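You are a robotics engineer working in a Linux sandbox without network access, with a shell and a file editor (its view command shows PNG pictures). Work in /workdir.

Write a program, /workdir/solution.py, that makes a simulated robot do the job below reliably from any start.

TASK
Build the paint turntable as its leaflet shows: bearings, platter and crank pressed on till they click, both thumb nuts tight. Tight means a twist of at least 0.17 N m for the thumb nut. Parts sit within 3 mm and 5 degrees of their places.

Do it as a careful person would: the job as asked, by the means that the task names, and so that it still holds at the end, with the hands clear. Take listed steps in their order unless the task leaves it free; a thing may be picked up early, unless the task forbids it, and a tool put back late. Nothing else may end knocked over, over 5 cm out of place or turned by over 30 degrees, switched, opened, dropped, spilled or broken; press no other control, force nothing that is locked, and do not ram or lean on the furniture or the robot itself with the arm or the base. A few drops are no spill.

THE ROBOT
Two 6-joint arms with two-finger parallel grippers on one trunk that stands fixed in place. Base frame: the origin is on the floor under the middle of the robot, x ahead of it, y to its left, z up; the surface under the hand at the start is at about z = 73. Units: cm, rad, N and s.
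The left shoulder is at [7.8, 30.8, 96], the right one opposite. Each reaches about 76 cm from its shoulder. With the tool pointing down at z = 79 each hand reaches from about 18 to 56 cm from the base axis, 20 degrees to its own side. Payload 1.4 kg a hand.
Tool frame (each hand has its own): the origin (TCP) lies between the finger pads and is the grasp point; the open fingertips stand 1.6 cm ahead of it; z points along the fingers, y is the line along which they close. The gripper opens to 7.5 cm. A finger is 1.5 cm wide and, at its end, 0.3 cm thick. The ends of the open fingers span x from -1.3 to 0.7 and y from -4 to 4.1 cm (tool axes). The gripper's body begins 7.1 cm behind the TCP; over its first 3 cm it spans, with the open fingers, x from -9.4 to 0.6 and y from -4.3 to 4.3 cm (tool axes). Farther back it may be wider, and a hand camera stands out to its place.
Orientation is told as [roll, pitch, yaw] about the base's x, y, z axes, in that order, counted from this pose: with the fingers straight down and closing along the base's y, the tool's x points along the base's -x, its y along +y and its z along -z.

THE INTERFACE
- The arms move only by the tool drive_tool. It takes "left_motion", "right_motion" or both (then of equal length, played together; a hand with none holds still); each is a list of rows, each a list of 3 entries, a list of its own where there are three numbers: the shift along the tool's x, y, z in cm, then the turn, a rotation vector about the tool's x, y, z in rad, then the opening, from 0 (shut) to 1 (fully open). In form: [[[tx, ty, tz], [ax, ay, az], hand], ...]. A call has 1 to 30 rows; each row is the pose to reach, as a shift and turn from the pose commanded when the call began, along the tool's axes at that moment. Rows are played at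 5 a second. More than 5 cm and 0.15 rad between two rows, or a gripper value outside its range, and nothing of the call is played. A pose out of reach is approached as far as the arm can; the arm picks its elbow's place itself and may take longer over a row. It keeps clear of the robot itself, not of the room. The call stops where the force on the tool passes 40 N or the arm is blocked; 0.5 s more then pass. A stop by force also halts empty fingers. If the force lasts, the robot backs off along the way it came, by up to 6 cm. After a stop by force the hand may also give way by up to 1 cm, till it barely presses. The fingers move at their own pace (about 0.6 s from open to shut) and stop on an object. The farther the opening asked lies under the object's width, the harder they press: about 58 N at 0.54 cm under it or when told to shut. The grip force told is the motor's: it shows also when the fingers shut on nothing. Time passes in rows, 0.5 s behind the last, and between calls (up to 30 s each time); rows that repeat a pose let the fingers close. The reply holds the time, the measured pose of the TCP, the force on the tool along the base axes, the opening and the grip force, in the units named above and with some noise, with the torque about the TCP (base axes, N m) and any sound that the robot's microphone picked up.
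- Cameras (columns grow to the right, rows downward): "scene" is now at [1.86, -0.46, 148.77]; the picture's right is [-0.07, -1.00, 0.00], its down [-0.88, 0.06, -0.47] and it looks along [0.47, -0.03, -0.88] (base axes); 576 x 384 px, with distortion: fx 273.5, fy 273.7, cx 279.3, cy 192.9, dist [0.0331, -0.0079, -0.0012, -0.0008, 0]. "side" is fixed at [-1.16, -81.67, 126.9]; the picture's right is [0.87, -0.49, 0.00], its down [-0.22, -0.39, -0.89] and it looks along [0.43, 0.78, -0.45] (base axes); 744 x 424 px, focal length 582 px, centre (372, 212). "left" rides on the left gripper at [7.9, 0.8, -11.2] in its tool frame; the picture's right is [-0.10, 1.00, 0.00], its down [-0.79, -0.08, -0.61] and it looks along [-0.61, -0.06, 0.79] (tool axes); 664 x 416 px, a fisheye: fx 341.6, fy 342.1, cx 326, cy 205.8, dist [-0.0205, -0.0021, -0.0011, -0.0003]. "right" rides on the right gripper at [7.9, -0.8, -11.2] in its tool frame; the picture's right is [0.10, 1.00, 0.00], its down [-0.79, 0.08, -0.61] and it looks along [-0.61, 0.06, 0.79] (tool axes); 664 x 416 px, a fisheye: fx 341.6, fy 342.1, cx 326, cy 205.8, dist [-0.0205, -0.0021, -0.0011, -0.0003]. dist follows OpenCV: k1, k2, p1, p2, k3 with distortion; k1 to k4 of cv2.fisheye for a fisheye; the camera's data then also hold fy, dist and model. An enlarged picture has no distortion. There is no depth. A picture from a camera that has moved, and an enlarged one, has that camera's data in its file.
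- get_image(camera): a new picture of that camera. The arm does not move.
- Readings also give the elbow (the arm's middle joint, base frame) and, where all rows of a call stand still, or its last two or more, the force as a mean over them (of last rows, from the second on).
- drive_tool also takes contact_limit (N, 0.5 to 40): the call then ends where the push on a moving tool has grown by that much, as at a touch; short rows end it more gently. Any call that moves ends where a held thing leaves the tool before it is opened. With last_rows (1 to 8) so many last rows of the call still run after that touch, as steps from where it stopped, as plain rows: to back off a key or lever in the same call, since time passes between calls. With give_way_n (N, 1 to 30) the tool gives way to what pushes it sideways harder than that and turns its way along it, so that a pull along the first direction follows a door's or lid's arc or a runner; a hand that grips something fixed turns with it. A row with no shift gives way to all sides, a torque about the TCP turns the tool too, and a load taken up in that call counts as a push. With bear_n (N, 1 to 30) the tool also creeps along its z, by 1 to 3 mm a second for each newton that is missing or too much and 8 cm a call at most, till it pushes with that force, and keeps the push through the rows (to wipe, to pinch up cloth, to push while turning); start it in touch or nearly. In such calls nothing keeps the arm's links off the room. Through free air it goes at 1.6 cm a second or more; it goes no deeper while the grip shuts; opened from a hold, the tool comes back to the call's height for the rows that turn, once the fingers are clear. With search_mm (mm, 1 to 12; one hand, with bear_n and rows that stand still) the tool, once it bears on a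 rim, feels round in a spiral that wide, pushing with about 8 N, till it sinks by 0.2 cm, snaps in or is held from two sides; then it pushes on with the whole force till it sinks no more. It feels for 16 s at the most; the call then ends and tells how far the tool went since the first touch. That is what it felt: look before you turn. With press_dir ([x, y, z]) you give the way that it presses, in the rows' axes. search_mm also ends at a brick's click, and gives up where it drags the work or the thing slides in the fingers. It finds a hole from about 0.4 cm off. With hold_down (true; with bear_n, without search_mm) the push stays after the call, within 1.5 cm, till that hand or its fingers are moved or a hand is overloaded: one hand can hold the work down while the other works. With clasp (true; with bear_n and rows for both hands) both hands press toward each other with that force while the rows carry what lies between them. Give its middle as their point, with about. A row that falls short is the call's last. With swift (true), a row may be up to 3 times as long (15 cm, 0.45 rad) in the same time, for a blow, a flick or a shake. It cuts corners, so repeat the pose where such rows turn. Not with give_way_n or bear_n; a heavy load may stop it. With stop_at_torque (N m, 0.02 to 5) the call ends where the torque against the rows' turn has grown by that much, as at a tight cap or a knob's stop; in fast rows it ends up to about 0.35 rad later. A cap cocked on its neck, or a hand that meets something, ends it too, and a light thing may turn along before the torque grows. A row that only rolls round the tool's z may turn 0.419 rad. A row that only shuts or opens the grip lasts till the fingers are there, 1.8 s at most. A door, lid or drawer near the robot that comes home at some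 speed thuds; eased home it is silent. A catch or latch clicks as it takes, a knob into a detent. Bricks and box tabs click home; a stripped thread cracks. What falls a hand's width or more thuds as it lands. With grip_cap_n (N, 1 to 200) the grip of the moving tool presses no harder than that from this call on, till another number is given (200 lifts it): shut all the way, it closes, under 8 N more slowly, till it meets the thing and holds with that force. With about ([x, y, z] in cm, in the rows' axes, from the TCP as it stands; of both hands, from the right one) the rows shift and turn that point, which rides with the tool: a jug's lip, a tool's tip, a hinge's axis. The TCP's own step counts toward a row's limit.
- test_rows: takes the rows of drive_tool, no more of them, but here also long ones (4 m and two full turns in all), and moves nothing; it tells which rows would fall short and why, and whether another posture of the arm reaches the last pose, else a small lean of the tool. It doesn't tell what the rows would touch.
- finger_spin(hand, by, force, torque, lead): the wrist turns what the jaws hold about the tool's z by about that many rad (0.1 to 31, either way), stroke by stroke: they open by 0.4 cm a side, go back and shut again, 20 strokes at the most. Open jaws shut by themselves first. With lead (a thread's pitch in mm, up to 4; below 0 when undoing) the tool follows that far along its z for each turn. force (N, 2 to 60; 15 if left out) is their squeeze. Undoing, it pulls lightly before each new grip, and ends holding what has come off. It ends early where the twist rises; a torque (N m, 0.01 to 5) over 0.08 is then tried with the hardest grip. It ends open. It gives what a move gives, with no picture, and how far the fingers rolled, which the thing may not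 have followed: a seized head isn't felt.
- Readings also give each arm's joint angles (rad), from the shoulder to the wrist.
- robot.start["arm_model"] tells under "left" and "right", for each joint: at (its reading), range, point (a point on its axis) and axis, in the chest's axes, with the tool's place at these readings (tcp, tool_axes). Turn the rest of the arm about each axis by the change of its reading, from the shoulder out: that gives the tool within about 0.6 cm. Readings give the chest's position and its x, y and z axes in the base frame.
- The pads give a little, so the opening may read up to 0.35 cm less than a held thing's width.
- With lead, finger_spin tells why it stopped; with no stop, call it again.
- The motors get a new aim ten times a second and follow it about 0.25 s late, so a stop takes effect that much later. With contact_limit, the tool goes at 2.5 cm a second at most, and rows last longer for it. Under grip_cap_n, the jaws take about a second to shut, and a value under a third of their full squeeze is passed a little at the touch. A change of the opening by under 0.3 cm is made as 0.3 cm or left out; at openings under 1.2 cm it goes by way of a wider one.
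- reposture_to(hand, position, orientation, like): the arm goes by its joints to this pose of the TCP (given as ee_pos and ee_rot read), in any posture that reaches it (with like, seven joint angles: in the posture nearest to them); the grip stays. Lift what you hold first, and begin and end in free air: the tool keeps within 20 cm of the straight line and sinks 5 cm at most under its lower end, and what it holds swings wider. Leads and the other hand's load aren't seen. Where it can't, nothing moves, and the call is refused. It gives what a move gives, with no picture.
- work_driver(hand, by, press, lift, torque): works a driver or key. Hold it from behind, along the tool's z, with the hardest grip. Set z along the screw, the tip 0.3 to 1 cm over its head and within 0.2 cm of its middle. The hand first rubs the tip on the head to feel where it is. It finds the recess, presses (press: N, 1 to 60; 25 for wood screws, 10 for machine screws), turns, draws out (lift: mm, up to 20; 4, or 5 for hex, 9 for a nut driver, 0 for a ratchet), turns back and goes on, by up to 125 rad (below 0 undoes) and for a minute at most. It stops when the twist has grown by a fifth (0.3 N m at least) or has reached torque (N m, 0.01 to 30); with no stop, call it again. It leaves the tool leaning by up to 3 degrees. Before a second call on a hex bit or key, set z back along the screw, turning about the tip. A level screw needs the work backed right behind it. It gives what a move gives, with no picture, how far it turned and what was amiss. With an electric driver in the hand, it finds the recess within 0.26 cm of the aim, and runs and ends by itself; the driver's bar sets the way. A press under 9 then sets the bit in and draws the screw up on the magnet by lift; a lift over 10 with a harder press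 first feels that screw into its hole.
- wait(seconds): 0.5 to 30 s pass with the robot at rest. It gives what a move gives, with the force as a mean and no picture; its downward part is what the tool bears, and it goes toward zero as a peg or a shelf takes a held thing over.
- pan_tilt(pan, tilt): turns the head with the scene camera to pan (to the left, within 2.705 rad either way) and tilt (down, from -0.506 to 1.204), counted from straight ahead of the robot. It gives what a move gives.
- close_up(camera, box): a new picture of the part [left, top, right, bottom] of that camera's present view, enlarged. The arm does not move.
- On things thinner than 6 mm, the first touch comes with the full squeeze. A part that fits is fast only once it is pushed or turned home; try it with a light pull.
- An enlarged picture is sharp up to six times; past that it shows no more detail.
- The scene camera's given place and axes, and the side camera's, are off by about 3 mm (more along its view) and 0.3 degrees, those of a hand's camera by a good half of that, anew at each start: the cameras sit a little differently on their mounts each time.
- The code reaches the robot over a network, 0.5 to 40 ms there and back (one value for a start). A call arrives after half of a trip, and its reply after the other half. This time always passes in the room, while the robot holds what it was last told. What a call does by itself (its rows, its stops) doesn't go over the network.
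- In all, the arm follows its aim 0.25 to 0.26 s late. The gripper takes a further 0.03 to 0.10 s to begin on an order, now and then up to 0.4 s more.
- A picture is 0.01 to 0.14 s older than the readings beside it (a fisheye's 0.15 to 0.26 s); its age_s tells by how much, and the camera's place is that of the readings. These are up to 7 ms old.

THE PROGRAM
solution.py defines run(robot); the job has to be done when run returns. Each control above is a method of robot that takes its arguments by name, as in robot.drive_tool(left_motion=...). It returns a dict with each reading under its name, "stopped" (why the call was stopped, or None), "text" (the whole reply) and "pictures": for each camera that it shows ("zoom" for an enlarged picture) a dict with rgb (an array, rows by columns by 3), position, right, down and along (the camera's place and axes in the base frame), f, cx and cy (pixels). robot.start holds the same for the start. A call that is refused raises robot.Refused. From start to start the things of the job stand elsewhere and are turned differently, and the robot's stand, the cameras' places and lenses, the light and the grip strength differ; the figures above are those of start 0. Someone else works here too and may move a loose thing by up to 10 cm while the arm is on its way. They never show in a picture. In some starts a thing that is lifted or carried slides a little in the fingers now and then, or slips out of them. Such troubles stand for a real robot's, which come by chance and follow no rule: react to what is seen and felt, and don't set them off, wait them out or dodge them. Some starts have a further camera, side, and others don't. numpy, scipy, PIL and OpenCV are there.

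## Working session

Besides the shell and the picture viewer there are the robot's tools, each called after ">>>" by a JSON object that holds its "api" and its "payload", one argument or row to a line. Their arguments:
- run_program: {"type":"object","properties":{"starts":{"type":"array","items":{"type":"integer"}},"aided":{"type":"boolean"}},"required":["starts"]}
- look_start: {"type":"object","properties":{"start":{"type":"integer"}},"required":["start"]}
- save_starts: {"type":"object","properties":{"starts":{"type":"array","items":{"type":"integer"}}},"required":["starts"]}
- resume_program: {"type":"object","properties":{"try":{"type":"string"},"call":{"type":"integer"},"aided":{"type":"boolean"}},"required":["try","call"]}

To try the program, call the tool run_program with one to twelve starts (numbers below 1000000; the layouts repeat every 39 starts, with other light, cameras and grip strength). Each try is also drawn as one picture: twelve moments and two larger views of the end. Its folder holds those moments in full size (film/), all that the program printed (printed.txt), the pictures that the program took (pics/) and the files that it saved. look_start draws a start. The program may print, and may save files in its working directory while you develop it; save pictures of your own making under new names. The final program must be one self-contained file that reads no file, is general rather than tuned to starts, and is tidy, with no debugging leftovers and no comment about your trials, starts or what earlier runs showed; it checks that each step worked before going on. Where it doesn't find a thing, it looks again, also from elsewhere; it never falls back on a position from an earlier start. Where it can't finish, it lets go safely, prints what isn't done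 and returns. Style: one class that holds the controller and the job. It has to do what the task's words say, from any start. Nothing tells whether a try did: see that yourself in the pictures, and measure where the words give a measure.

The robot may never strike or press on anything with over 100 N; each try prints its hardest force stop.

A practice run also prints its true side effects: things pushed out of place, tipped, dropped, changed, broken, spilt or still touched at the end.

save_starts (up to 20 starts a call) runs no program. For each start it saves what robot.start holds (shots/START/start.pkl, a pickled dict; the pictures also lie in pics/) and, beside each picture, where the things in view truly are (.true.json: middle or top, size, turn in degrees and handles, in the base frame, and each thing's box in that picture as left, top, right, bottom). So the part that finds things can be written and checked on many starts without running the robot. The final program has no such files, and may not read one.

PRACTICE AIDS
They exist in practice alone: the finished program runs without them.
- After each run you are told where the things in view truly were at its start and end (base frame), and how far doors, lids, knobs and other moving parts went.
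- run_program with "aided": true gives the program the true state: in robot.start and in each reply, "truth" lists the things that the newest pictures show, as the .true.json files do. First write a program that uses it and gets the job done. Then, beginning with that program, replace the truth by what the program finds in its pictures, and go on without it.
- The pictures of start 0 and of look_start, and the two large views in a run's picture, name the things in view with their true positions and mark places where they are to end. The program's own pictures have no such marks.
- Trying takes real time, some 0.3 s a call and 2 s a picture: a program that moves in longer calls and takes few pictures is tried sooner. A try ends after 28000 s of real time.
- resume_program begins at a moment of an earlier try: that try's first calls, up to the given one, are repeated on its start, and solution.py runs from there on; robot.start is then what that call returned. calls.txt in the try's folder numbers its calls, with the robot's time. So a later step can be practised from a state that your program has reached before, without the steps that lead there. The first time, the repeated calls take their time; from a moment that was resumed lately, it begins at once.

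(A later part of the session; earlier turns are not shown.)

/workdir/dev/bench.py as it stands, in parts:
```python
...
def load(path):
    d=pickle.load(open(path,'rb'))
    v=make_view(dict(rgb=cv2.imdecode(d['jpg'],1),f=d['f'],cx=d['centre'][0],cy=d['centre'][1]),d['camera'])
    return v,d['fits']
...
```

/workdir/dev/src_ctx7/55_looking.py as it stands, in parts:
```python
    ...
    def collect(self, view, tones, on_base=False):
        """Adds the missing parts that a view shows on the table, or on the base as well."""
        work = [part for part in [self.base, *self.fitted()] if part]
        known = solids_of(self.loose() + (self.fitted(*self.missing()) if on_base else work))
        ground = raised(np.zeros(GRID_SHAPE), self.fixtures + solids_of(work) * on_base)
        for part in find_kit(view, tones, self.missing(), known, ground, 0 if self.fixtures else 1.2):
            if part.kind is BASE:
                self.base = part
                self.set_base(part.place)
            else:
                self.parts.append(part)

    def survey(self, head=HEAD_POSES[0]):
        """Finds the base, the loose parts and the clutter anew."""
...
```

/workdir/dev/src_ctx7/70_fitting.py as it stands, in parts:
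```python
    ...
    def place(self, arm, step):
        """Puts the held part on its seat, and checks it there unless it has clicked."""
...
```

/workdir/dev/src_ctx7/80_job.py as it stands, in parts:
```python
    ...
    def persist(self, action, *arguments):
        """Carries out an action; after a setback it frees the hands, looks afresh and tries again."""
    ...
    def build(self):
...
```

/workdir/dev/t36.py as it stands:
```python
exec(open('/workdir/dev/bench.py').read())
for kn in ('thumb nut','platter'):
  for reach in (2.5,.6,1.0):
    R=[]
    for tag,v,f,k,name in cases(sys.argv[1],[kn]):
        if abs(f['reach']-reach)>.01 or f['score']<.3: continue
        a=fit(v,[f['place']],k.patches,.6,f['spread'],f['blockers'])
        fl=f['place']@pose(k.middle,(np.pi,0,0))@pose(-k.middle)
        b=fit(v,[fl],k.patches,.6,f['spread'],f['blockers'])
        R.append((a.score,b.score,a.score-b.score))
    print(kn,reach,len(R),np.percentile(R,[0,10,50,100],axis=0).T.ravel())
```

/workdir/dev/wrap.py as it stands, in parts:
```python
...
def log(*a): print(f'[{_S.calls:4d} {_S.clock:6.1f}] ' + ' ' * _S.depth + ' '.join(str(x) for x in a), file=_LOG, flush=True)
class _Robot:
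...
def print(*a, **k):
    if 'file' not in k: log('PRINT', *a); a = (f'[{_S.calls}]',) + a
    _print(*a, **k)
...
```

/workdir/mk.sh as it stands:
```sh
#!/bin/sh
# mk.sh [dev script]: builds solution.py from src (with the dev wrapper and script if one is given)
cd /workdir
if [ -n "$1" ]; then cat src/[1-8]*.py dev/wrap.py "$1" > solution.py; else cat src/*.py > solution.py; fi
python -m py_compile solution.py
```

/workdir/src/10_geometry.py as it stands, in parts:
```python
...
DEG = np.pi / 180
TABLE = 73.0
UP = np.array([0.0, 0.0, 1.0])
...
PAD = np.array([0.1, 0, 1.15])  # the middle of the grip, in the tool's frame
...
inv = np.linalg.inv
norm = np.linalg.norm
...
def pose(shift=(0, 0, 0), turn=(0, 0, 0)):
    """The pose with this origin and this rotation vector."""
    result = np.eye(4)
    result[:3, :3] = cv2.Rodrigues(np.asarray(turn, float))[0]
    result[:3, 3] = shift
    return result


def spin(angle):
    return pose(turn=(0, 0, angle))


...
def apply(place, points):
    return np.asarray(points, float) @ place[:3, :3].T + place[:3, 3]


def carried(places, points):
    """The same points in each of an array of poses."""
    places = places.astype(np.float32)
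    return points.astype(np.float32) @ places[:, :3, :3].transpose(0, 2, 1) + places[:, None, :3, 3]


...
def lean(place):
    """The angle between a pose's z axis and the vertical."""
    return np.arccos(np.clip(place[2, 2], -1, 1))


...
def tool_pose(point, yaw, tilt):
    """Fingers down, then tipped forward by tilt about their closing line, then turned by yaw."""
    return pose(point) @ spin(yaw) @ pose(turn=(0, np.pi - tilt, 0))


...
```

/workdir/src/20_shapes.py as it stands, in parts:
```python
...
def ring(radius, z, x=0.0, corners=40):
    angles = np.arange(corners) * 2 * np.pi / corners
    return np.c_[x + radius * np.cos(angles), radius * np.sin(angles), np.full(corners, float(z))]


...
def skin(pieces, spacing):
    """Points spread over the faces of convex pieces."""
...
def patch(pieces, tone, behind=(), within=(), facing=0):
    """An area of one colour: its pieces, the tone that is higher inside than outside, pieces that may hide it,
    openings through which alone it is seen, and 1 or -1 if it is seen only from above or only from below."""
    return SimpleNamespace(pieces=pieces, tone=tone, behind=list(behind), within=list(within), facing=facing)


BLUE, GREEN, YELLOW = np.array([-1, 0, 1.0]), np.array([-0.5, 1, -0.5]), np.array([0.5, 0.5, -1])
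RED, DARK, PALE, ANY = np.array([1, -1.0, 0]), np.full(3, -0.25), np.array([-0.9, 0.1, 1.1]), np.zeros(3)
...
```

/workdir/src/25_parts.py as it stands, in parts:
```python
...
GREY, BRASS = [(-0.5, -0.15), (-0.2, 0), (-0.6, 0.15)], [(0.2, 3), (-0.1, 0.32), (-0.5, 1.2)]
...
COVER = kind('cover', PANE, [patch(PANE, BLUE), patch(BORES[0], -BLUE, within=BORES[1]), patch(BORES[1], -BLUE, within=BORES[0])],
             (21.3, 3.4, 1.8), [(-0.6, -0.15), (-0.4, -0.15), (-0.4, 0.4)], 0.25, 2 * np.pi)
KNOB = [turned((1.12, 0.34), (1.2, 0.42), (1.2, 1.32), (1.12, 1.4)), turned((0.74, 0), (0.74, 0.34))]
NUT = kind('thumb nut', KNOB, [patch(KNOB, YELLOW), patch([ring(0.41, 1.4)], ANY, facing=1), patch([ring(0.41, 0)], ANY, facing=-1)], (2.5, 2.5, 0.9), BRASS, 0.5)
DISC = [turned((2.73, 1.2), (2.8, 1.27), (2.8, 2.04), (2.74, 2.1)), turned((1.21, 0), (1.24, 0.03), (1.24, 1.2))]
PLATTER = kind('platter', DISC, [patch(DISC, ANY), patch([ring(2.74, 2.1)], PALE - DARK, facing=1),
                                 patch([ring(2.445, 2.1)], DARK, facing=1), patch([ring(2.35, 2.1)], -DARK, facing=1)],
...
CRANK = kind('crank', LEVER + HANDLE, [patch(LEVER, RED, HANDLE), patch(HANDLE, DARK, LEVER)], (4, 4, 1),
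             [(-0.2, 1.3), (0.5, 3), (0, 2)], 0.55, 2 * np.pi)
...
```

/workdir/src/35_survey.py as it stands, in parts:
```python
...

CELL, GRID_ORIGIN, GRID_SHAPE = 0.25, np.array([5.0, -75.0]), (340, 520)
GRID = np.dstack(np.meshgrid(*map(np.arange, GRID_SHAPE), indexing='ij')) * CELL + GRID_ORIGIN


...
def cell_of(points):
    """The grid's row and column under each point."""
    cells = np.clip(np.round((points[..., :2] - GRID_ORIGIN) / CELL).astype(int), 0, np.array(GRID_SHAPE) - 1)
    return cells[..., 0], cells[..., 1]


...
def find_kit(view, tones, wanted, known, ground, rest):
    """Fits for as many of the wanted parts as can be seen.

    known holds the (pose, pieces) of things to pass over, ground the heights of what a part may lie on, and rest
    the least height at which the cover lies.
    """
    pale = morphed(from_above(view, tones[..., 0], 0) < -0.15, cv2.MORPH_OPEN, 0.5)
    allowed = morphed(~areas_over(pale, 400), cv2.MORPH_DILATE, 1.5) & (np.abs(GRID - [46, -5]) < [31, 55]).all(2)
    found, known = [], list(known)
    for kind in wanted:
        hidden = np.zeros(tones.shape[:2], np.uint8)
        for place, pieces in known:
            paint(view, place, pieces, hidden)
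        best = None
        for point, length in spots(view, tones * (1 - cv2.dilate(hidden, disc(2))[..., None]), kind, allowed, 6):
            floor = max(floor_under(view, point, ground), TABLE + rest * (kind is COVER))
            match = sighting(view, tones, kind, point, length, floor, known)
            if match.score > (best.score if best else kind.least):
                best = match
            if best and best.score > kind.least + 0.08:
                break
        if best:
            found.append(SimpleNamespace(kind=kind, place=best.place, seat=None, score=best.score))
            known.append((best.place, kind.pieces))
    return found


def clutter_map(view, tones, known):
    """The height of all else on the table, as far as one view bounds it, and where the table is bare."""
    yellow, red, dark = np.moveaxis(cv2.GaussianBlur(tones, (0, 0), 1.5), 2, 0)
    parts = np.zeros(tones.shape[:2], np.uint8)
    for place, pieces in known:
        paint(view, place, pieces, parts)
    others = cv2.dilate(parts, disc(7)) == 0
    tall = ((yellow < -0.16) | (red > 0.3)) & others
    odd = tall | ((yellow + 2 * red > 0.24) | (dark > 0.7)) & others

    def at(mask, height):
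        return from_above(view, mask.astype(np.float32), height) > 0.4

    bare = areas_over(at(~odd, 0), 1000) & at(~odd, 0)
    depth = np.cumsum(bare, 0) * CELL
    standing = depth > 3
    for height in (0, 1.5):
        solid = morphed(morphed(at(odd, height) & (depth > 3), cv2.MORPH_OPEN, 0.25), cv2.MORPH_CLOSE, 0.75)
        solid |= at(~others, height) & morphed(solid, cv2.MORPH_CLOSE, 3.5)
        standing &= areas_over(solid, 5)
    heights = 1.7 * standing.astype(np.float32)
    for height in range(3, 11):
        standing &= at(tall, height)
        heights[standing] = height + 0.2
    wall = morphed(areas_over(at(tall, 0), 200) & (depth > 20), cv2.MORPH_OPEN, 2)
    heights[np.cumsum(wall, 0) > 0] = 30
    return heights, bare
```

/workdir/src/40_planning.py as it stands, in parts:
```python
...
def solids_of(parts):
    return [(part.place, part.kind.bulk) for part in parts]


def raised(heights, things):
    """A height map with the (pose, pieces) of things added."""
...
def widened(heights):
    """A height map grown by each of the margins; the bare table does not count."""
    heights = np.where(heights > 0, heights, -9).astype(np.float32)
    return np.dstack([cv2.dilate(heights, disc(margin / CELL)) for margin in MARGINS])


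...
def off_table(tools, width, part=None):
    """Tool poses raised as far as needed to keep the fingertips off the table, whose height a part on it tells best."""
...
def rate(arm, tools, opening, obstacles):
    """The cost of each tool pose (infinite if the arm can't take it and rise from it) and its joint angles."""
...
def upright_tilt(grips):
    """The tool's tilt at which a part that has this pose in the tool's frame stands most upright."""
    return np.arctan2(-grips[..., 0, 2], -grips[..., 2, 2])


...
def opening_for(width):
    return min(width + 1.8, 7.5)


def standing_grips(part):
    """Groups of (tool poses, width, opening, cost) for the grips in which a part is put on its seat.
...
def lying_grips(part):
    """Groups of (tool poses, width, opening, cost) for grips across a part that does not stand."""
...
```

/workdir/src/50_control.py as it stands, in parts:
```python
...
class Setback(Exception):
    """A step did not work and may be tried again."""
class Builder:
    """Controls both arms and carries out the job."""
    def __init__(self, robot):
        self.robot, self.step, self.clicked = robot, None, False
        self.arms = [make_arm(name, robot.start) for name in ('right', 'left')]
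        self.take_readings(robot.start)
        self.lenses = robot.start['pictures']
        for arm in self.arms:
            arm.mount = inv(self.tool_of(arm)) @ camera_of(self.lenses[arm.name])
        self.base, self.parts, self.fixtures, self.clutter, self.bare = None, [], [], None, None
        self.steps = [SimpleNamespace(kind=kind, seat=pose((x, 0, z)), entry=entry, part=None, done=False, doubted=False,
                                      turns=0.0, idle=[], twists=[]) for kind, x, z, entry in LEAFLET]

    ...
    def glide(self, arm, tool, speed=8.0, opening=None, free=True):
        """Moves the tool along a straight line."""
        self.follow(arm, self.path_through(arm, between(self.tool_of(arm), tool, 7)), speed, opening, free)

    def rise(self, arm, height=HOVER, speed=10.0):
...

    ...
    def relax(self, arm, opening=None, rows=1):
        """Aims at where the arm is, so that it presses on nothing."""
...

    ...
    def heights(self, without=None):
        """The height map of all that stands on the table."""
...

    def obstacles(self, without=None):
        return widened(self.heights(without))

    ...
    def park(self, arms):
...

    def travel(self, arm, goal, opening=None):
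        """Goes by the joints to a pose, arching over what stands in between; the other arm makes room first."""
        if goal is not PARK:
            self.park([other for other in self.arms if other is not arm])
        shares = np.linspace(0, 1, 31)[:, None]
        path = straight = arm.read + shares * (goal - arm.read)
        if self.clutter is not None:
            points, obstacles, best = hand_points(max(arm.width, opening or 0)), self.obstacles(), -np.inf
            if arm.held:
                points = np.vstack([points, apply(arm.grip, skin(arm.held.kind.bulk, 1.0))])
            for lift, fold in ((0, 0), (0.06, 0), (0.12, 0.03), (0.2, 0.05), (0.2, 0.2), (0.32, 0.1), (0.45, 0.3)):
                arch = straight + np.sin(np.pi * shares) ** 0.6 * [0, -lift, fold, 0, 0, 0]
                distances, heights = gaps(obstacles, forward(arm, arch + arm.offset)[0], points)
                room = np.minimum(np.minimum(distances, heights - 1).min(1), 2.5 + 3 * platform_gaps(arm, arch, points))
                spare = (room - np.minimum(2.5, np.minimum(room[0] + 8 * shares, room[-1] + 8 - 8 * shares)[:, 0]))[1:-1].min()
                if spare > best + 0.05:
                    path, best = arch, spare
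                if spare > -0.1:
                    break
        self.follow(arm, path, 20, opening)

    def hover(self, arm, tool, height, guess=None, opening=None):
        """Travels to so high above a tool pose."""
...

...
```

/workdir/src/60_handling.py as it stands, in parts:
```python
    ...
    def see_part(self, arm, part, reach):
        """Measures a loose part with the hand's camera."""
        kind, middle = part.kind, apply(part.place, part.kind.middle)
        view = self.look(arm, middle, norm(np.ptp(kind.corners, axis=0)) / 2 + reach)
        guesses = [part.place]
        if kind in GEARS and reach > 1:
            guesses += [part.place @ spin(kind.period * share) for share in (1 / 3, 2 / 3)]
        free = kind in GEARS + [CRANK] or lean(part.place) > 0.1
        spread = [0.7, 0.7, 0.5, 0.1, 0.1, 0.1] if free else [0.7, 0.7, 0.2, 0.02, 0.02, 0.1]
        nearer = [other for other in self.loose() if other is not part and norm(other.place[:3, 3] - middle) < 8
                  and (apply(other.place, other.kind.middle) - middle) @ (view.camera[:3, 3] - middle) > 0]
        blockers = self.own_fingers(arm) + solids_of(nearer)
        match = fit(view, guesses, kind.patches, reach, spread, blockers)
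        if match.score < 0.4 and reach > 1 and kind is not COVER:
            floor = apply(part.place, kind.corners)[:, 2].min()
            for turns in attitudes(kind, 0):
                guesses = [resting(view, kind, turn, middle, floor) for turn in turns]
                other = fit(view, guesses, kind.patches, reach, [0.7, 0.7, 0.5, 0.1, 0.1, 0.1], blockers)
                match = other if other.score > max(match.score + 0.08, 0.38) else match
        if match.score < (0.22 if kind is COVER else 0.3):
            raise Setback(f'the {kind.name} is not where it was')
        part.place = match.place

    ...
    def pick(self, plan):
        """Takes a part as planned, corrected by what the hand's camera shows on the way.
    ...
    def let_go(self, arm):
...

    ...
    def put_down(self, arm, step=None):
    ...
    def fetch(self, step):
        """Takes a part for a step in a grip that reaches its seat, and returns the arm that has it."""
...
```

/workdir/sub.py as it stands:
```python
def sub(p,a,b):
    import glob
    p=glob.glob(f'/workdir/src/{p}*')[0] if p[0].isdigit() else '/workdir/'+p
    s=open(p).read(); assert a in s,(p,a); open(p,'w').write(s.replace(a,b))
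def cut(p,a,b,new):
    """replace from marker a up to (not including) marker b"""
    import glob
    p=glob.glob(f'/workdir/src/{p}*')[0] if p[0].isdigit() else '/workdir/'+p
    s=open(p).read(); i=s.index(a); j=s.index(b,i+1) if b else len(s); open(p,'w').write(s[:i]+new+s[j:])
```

View /workdir/pics/m.png

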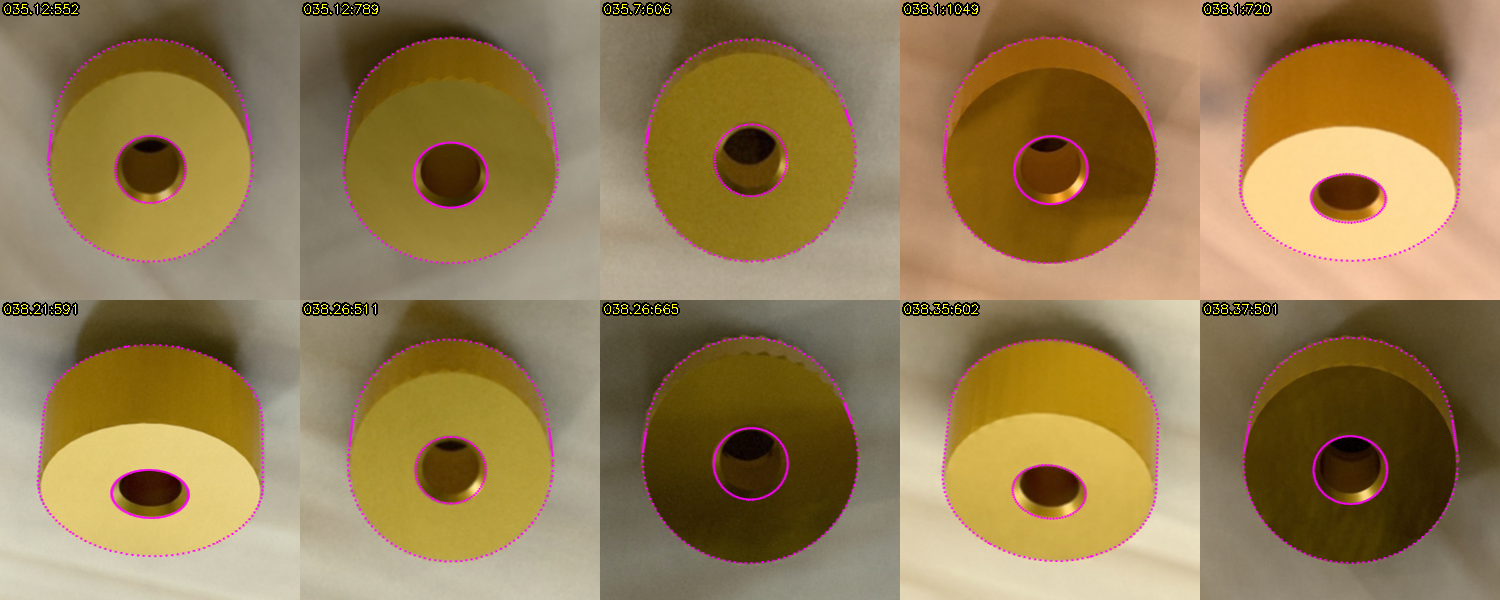

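```bash
cd /workdir && python - <<'E'
from sub import *
sub('25', "NUT = kind('thumb nut', KNOB, [patch(KNOB, YELLOW), patch([ring(0.41, 1.4)], ANY, facing=1), patch([ring(0.41, 0)], ANY, facing=-1)], (2.5, 2.5, 0.9), BRASS, 0.5)",
"""NUT = kind('thumb nut', KNOB, [patch(KNOB, YELLOW), patch([ring(0.41, 1.4)], ANY, facing=1),
                               patch([ring(0.41, 0)], ANY, facing=-1), patch([ring(0.72, 0)], ANY, facing=-1)],
           (2.5, 2.5, 0.9), BRASS, 0.45)""")
sub('60', """            guesses += [part.place @ spin(kind.period * share) for share in (1 / 3, 2 / 3)]
""", """            guesses += [part.place @ spin(kind.period * share) for share in (1 / 3, 2 / 3)]
        if kind is NUT and reach > 1:
            guesses.append(part.place @ pose(kind.middle, (np.pi, 0, 0)) @ pose(-kind.middle))
""")
sub('35', "& (np.abs(GRID - [46, -5]) < [31, 55]).all(2)", "& (np.abs(GRID - [46, -5]) < [31, 55]).all(2) & (ground < WALL)")
sub('35', "heights[np.cumsum(wall, 0) > 0] = 30", "heights[np.cumsum(wall, 0) > 0] = WALL")
sub('35', "(340, 520)\n", "(340, 520)\nWALL = 30.0  # the height given to what stands behind the kit\n")
sub('55', "ground = raised(np.zeros(GRID_SHAPE), self.fixtures + solids_of(work) * on_base)", "ground = raised(WALL * (self.clutter >= WALL), self.fixtures + solids_of(work) * on_base)")
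sub('50', "self.base, self.parts, self.fixtures, self.clutter, self.bare = None, [], [], None, None", "self.base, self.parts, self.fixtures = None, [], []\n        self.clutter, self.bare = np.zeros(GRID_SHAPE), None")
sub('50', "        if self.clutter is not None:", "        if self.bare is not None:")
E
sed -i 's/in cases(sys.argv\[1\],\[kn\])/in cases(sys.argv[1],[kn])/; s/for kn in (.thumb nut.,.platter.)/for kn in ("thumb nut",)/' dev/t36.py; python dev/t36.py '03[58]*'
cat > dev/x8.py <<'E'
# full job, or the drop experiment on the starts named in DROPS
DROPS = {6: 'nut2 sleeve1 green1 cover0 bearing1 blue1 crank0 nut1', 8: 'platter2 yellow1 nut1 green2 sleeve1 cover0 crank0 bearing1',
         9: 'blue2 sleeve1 nut2 platter1 yellow2 cover0 crank1 nut0', 11: 'cover1 nut2 green1 platter2 bearing1 sleeve0 blue0 crank2'}
def which(robot):
    for s in DROPS:
        st = pickle.load(open(f'/workdir/shots/{s}/start.pkl', 'rb'))
        if norm(np.array(st['left_ee_pos']) - robot.start['left_ee_pos']) + norm(np.array(st['right_ee_pos']) - robot.start['right_ee_pos']) < .3: return s
RNG = np.random.default_rng(1)
def release(b, arm, tilt, gap):
    part = arm.held; kind = part.kind; h = b.heights(); ob = widened(h)
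    room = cv2.distanceTransform((np.maximum(h, ~b.bare) == 0).astype(np.uint8), cv2.DIST_L2, 5) * CELL
    spots = GRID[::6, ::6][((room > 3.5) & (np.abs(GRID - [42, -5]) < [22, 40]).all(2))[::6, ::6]]
    tools, backs = [], []
    for sp in spots:
        br = np.arctan2(*(sp - arm.points[0, :2])[::-1])
        for d in (-.6, -.3, 0, .3, .6):
            t = tool_pose((*sp, 0), br + d, tilt) @ pose(-PAD); t[2, 3] += TABLE + gap - apply(t @ arm.grip, kind.corners)[:, 2].min()
            tools.append(t); backs.append(tool_pose((*sp, TABLE + 1.3), br + d, -18 * DEG) @ pose(-PAD))
    tools = off_table(tools, 7)
    around = room[cell_of(carried(tools, apply(arm.grip, skin(kind.bulk, 1.5))))].min(1)
    c = rate(arm, tools, 7, ob)[0] + np.minimum(rate(arm, np.array(backs), 7, ob)[0], 20) + 10 * np.exp(-around / 2) + 3 * RNG.random(len(tools))
    t = tools[c.argmin()]; log('RELEASE cost', c.min())
    b.hover(arm, t, 3); b.glide(arm, t, 5); b.let_go(arm); b.relax(arm, 7, 2); b.rise(arm, speed=6); b.survey()
def tip_over(b, part):
    kind = part.kind; best = None
    if kind in (COVER, CRANK):
        groups = standing_grips(part) + lying_grips(part)
    else:
        radii = norm(kind.corners[:, :2], axis=1); mid = apply(part.place, (0, 0, kind.corners[radii > radii.max() - 0.02, 2].mean())); z = part.place[:3, 2]
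        heads = np.arange(24) * 15 * DEG if lean(part.place) < .5 else [np.arctan2(z[1], z[0]), np.arctan2(z[1], z[0]) + np.pi]
        tools = np.array([tool_pose(mid, hd, t * DEG) @ pose(.2 * UP - PAD) for hd in heads for t in (-26, -20, -14, -8)])
        groups = [(tools, 2 * radii.max(), opening_for(2 * radii.max()), 0)]
    for tools, w, o, _ in groups:
        tools = off_table(tools, o)
        after = np.arccos((tool_pose((0, 0, 0), 0, 57 * DEG) @ inv(tools) @ part.place)[:, 2, 2])
        for arm in b.arms:
            c = rate(arm, tools, o, b.obstacles(part))[0] - 15 * after
            if best is None or c.min() < best.c: best = SimpleNamespace(c=c.min(), cost=50, arm=arm, part=part, tool=tools[c.argmin()], width=w, opening=o)
    if np.isinf(best.c) or not b.pick(best): raise Setback('cannot tip')
    release(b, best.arm, 57 * DEG, .4)
def experiment(b, s):
    b.persist(b.prepare)
    for item in DROPS[s].split():
        step = [st for st in b.steps if item[:-1] in st.kind.name][0]; kind = step.kind; b.step = step; log('=========', item)
        def show(tag): log('STATE', item, tag, [(p.place[:3, 3], round(lean(p.place) / DEG), round(getattr(p, 'score', 0), 2)) for p in b.loose(kind)]); print(tag, item, [round(lean(p.place) / DEG) for p in b.loose(kind)])
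        try:
            plan = min((b.plan(p) for p in b.loose(kind)), key=lambda p: p.cost)
            if not b.pick(plan): raise Setback('replan')
            others = [p.place[:3, 3] for p in b.loose(kind) if p is not plan.part]
            if item[-1] == '0': release(b, plan.arm, upright_tilt(plan.arm.grip).clip(-.2, .6) + .25, 5)
            else:
                release(b, plan.arm, upright_tilt(plan.arm.grip).clip(-.4, .75), .1)
                for _ in range(int(item[-1])):
                    tip_over(b, max(b.loose(kind), key=lambda p: min([norm(p.place[:3, 3] - o) for o in others] + [99]))); show('tipped')
        except Exception as e: log('SETUP FAILED', repr(e)); b.persist(b.free_hands); b.survey(); others = []
        show('dropped')
        def recover():
            hide = [p for p in b.loose(kind) if any(norm(p.place[:3, 3] - o) < 1.5 for o in others)]
            loose = Builder.loose
            b.loose = lambda *k: [p for p in loose(b, *k) if not (k == (kind,) and any(norm(p.place[:3, 3] - o) < 1.5 for o in others))]
            try: arm = b.fetch(step)
            finally: del b.loose
            log('GOT', item, 'clarity', arm.clarity, 'tilt', upright_tilt(arm.grip) / DEG); b.put_down(arm); b.survey()
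        global HEAD_POSES
        HEAD_POSES = HEAD_POSES[:4]
        print('recovered' if b.persist(recover) else 'FAILED', item); b.persist(b.free_hands)
    b.park(b.arms)
def run(robot):
    t0 = time.time()
    try:
        b = Builder(_Robot(robot)); s = which(robot)
        experiment(b, s) if s else b.build()
    except Exception: log(traceback.format_exc()); raise
    finally: log('real', round(time.time() - t0), 'cpu', round(time.process_time()), 'rss', __import__('resource').getrusage(0).ru_maxrss // 1000)
E
./mk.sh dev/x8.py; python summ2.py | head -50
```

```text
thumb nut 2.5 17 [0.46 0.46 0.51 0.61 0.25 0.27 0.29 0.4  0.15 0.16 0.23 0.35]
thumb nut 0.6 17 [0.46 0.48 0.6  0.69 0.19 0.25 0.32 0.36 0.16 0.19 0.28 0.43]
thumb nut 1.0 14 [0.57 0.58 0.68 0.76 0.22 0.26 0.29 0.32 0.26 0.29 0.39 0.49]
 0 side=1 B(36,-17,75.8,y-84) C(27,-14,74.6,y-90) b(52,-14,76.0) y(56,-7,74.6,t29) g(34,1,75.6,t18) k(41,0,73.9,t90) p(45,8,74.0)  3 2 2 []
 1 side=1 B(58,-7,75.8,y-98) C(42,-9,74.6,y-90) b(67,-9,76.0) y(63,12,74.7) g(48,-23,75.3) k(48,-12,73.9,t90) p(48,11,74.0)  3 2 2 []
 2 side=1 B(50,-0,75.8,y-115) C(37,-4,74.6,y-90) b(62,-4,76.0) y(62,4,75.3) g(42,17,75.3) k(38,-20,73.9,t90) p(68,15,74.0)  3 2 2 []
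 3 side=1 B(46,-13,75.8,y-88) C(37,-14,74.6,y-90) b(58,-7,75.5,t8) y(29,-22,74.7) g(57,2,75.3) k(57,-29,73.9,t90) p(42,6,74.0)  3 2 2 []
 4 side=1 B(51,-9,75.8,y-87) C(37,-9,74.6,y-88) b(58,-7,75.3,t22) y(40,6,74.7) g(45,12,76.1) k(37,-27,73.9,t90) p(58,12,74.0)  3 2 2 []
 5 side=1 B(47,-20,75.8,y101) C(37,-14,74.6,y-90) b(62,-14,76.0) y(47,3,74.7) g(65,-38,75.3) k(55,-36,73.9,t90) p(66,-6,74.1,t4)  3 2 2 []
 6 side=1 B(36,-18,75.8,y-97) C(27,-14,74.6,y-90) b(47,-4,75.3,t22) y(52,-36,74.7) g(44,-32,75.3) k(55,-29,73.9,t90) p(32,8,74.0)  3 2 2 []
 7 side=1 B(38,-12,75.8,y-91) C(27,-14,74.6,y-90) b(47,-21,75.3,t22) y(36,10,74.7) g(30,-29,75.3) k(53,-31,73.9,t90) p(49,7,74.0)  3 2 2 []
 8 side=1 B(44,-19,75.8,y-91) C(32,-19,74.6,y-90) b(47,-43,75.3) y(53,-9,74.7) g(62,-17,75.3) k(40,-35,73.9,t90) p(50,-0,74.0)  3 2 2 []
 9 side=1 B(41,-15,75.8,y-81) C(32,-14,74.6,y-90) b(47,-34,75.3) y(60,-36,74.7) g(40,2,75.3) k(30,-38,73.9,t90) p(61,-0,74.0)  3 2 2 []
10 side=1 B(47,-27,75.8,y104) C(37,-19,74.6,y-90) b(66,-29,75.4,t10) y(58,-31,74.7) g(33,-35,75.3) k(66,-44,73.9,t90) p(53,4,74.0)  3 2 2 []
11 side=1 B(38,-19,75.8,y-90) C(27,-19,74.6,y-90) b(52,-19,76.0) y(45,-5,74.7) g(43,-40,75.3) k(54,-41,73.9,t90) p(29,-3,74.0)  3 2 2 []
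12 side=1 B(37,-10,75.8,y-84) C(27,-8,74.6,y-89) b(52,-9,76.0) y(47,-28,74.7) g(38,-28,75.3) k(46,2,73.9,t90) p(47,11,74.0)  3 2 2 []
13 side=1 B(34,-5,75.8,y-87) C(27,-9,74.6,y-90) b(39,18,75.3) y(44,0,74.7) g(35,11,75.3) k(47,-9,73.9,t90) p(54,16,74.0)  3 2 2 []
14 side=1 B(45,-21,75.8,y-104) C(32,-14,74.6,y-90) b(62,-24,75.3,t22) y(61,-5,74.6,t29) g(45,4,75.3) k(44,-39,73.9,t90) p(53,9,74.0)  3 2 2 []
15 side=1 B(36,-5,75.8,y-84) C(27,-4,74.6,y-90) b(47,2,75.3,t22) y(44,13,74.7) g(28,-24,75.3) k(51,-28,73.9,t90) p(54,14,74.0)  3 2 2 []
16 side=1 B(48,0,75.8,y-90) C(37,1,74.6,y-90) b(35,24,75.4) y(48,22,74.7) g(66,-5,75.3) k(42,-16,73.9,t90) p(61,22,74.0)  3 2 2 []
17 side=1 B(40,-18,75.8,y86) C(27,-14,74.6,y-90) b(52,-14,76.0) y(55,4,74.7) g(57,-38,75.3) k(47,-33,73.9,t90) p(39,4,74.0)  3 2 2 []
18 side=1 B(41,-14,75.8,y91) C(32,-14,74.6,y-90) b(61,-37,75.3) y(60,1,74.7) g(47,-31,75.3) k(52,-29,73.9,t90) p(40,3,74.0)  3 2 2 []
19 side=1 B(39,-10,75.8,y-94) C(27,-9,74.6,y-90) b(42,-29,75.3) y(48,-19,74.7) g(55,-23,75.3) k(56,-31,73.9,t90) p(50,10,74.0)  3 2 2 []
20 side=1 B(38,-19,75.8,y-90) C(27,-19,74.6,y-90) b(50,-40,75.3) y(59,1,74.7) g(32,-28,75.3) k(28,-42,73.9,t90) p(45,-0,74.0)  3 2 2 []
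21 side=1 B(47,-6,75.8,y-107) C(32,-9,74.6,y-90) b(62,-36,75.3) y(52,-32,74.7) g(34,5,74.3,t113) k(37,-32,73.9,t90) p(58,15,74.0)  3 2 2 []
22 side=1 B(42,-11,75.8,y88) C(27,1,74.6,y-88) b(52,1,76.0) y(56,-25,74.7) g(40,18,75.3) k(54,-10,73.9,t90) p(51,19,74.0)  3 2 2 []
23 side=1 B(42,-3,75.8,y-98) C(33,-4,74.6,y-91) b(57,-4,76.0) y(61,5,74.6,t29) g(51,10,75.3) k(61,-25,73.9,t90) p(59,17,74.0)  3 2 2 []
24 side=1 B(48,-14,75.8,y-90) C(37,-14,74.6,y-90) b(62,-14,76.0) y(58,-23,74.7) g(65,-30,75.3) k(47,-32,73.9,t90) p(51,5,74.0)  3 2 2 []
25 side=1 B(40,-10,75.8,y-79) C(32,-9,74.6,y-90) b(57,-9,76.0) y(53,0,74.7) g(31,-31,75.3) k(43,-33,73.9,t90) p(48,15,74.0)  3 2 2 []
26 side=1 B(37,-0,75.8,y89) C(27,-4,74.6,y-90) b(41,-20,75.3) y(50,17,74.7) g(38,-27,75.3) k(54,-23,73.9,t90) p(27,12,74.0)  3 2 2 []
27 side=1 B(39,-8,75.8,y-89) C(27,-9,74.6,y-90) b(55,-24,75.3) y(48,3,74.7) g(46,-15,75.3) k(49,-33,73.9,t90) p(54,12,74.0)  3 2 2 []
28 side=1 B(38,-9,75.8,y-90) C(27,-9,74.6,y-90) b(50,9,75.3) y(41,12,74.7) g(39,-34,75.3) k(57,-7,73.9,t90) p(24,8,74.0)  3 2 2 []
29 side=1 B(35,-16,75.8,y-89) C(27,-19,74.6,y-90) b(52,-19,76.0) y(58,2,74.7) g(42,-32,75.3) k(48,-45,73.9,t90) p(48,-1,74.0)  3 2 2 []
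30 side=1 B(43,-8,75.8,y-95) C(32,-4,74.6,y-90) b(45,14,75.3) y(53,-8,74.6,t29) g(51,-26,75.3) k(61,-19,73.9,t90) p(56,13,74.0)  3 2 2 []
31 side=1 B(48,-4,75.8,y-90) C(37,-4,74.6,y-90) b(64,-29,75.3) y(58,-21,74.7) g(43,-22,75.3) k(43,-2,73.9,t90) p(60,17,74.0)  3 2 2 []
32 side=1 B(43,-18,75.8,y-92) C(32,-14,74.6,y-90) b(51,-10,75.3) y(58,-1,74.7) g(52,-35,75.3) k(35,-34,73.9,t90) p(48,8,74.0)  3 2 2 []
33 side=1 B(40,-23,75.8,y-96) C(27,-19,74.6,y-90) b(52,-19,76.0) y(48,-12,74.6,t29) g(46,-3,75.3) k(28,-34,73.9,t90) p(55,-1,74.0)  3 2 2 []
34 side=1 B(49,-3,75.8,y93) C(37,-4,74.6,y-90) b(62,4,76.0) y(45,14,74.7) g(66,-19,75.3) k(46,-21,73.9,t90) p(56,16,74.0)  3 2 2 []
35 side=1 B(49,-18,75.8,y115) C(37,-14,74.6,y-90) b(62,-14,76.0) y(47,5,74.7) g(63,-35,75.3) k(56,-35,73.9,t90) p(34,9,74.0)  3 2 2 []
36 side=1 B(46,-4,75.8,y-93) C(37,-4,74.6,y-90) b(61,-20,75.3) y(55,-9,74.7) g(30,6,75.3) k(35,-24,73.9,t90) p(53,16,74.0)  3 2 2 []
37 side=1 B(47,1,75.8,y-92) C(37,1,74.6,y-90) b(67,1,75.3,t22) y(56,16,74.7) g(48,19,75.3) k(67,-10,73.9,t90) p(64,23,74.0)  3 2 2 []
38 side=1 B(35,-16,75.8,y-93) C(27,-9,74.6,y-90) b(52,-9,76.0) y(56,-2,74.6,t29) g(45,-18,75.3) k(49,-24,73.9,t90) p(42,2,74.0)  3 2 2 []
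39 side=1 B(36,-17,75.8,y-84) C(27,-14,74.6,y-90) b(52,-14,76.0) y(56,-7,74.6,t29) g(34,1,75.6,t18) k(41,0,73.9,t90) p(45,8,74.0)  3 2 2 []
[ 20.5 -44.6  73.4] [70.4 28.8 76.1]
{'yellow gear', 'blue pipe', 'green gear', 'ball bearing', 'thumb nut', 'clear cover', 'stop cap', 'blue valve', 'orange valve', 'red crank', 'white pipe', 'white platter', 'blue gear', 'spacer sleeve', 'turntable base'}
```

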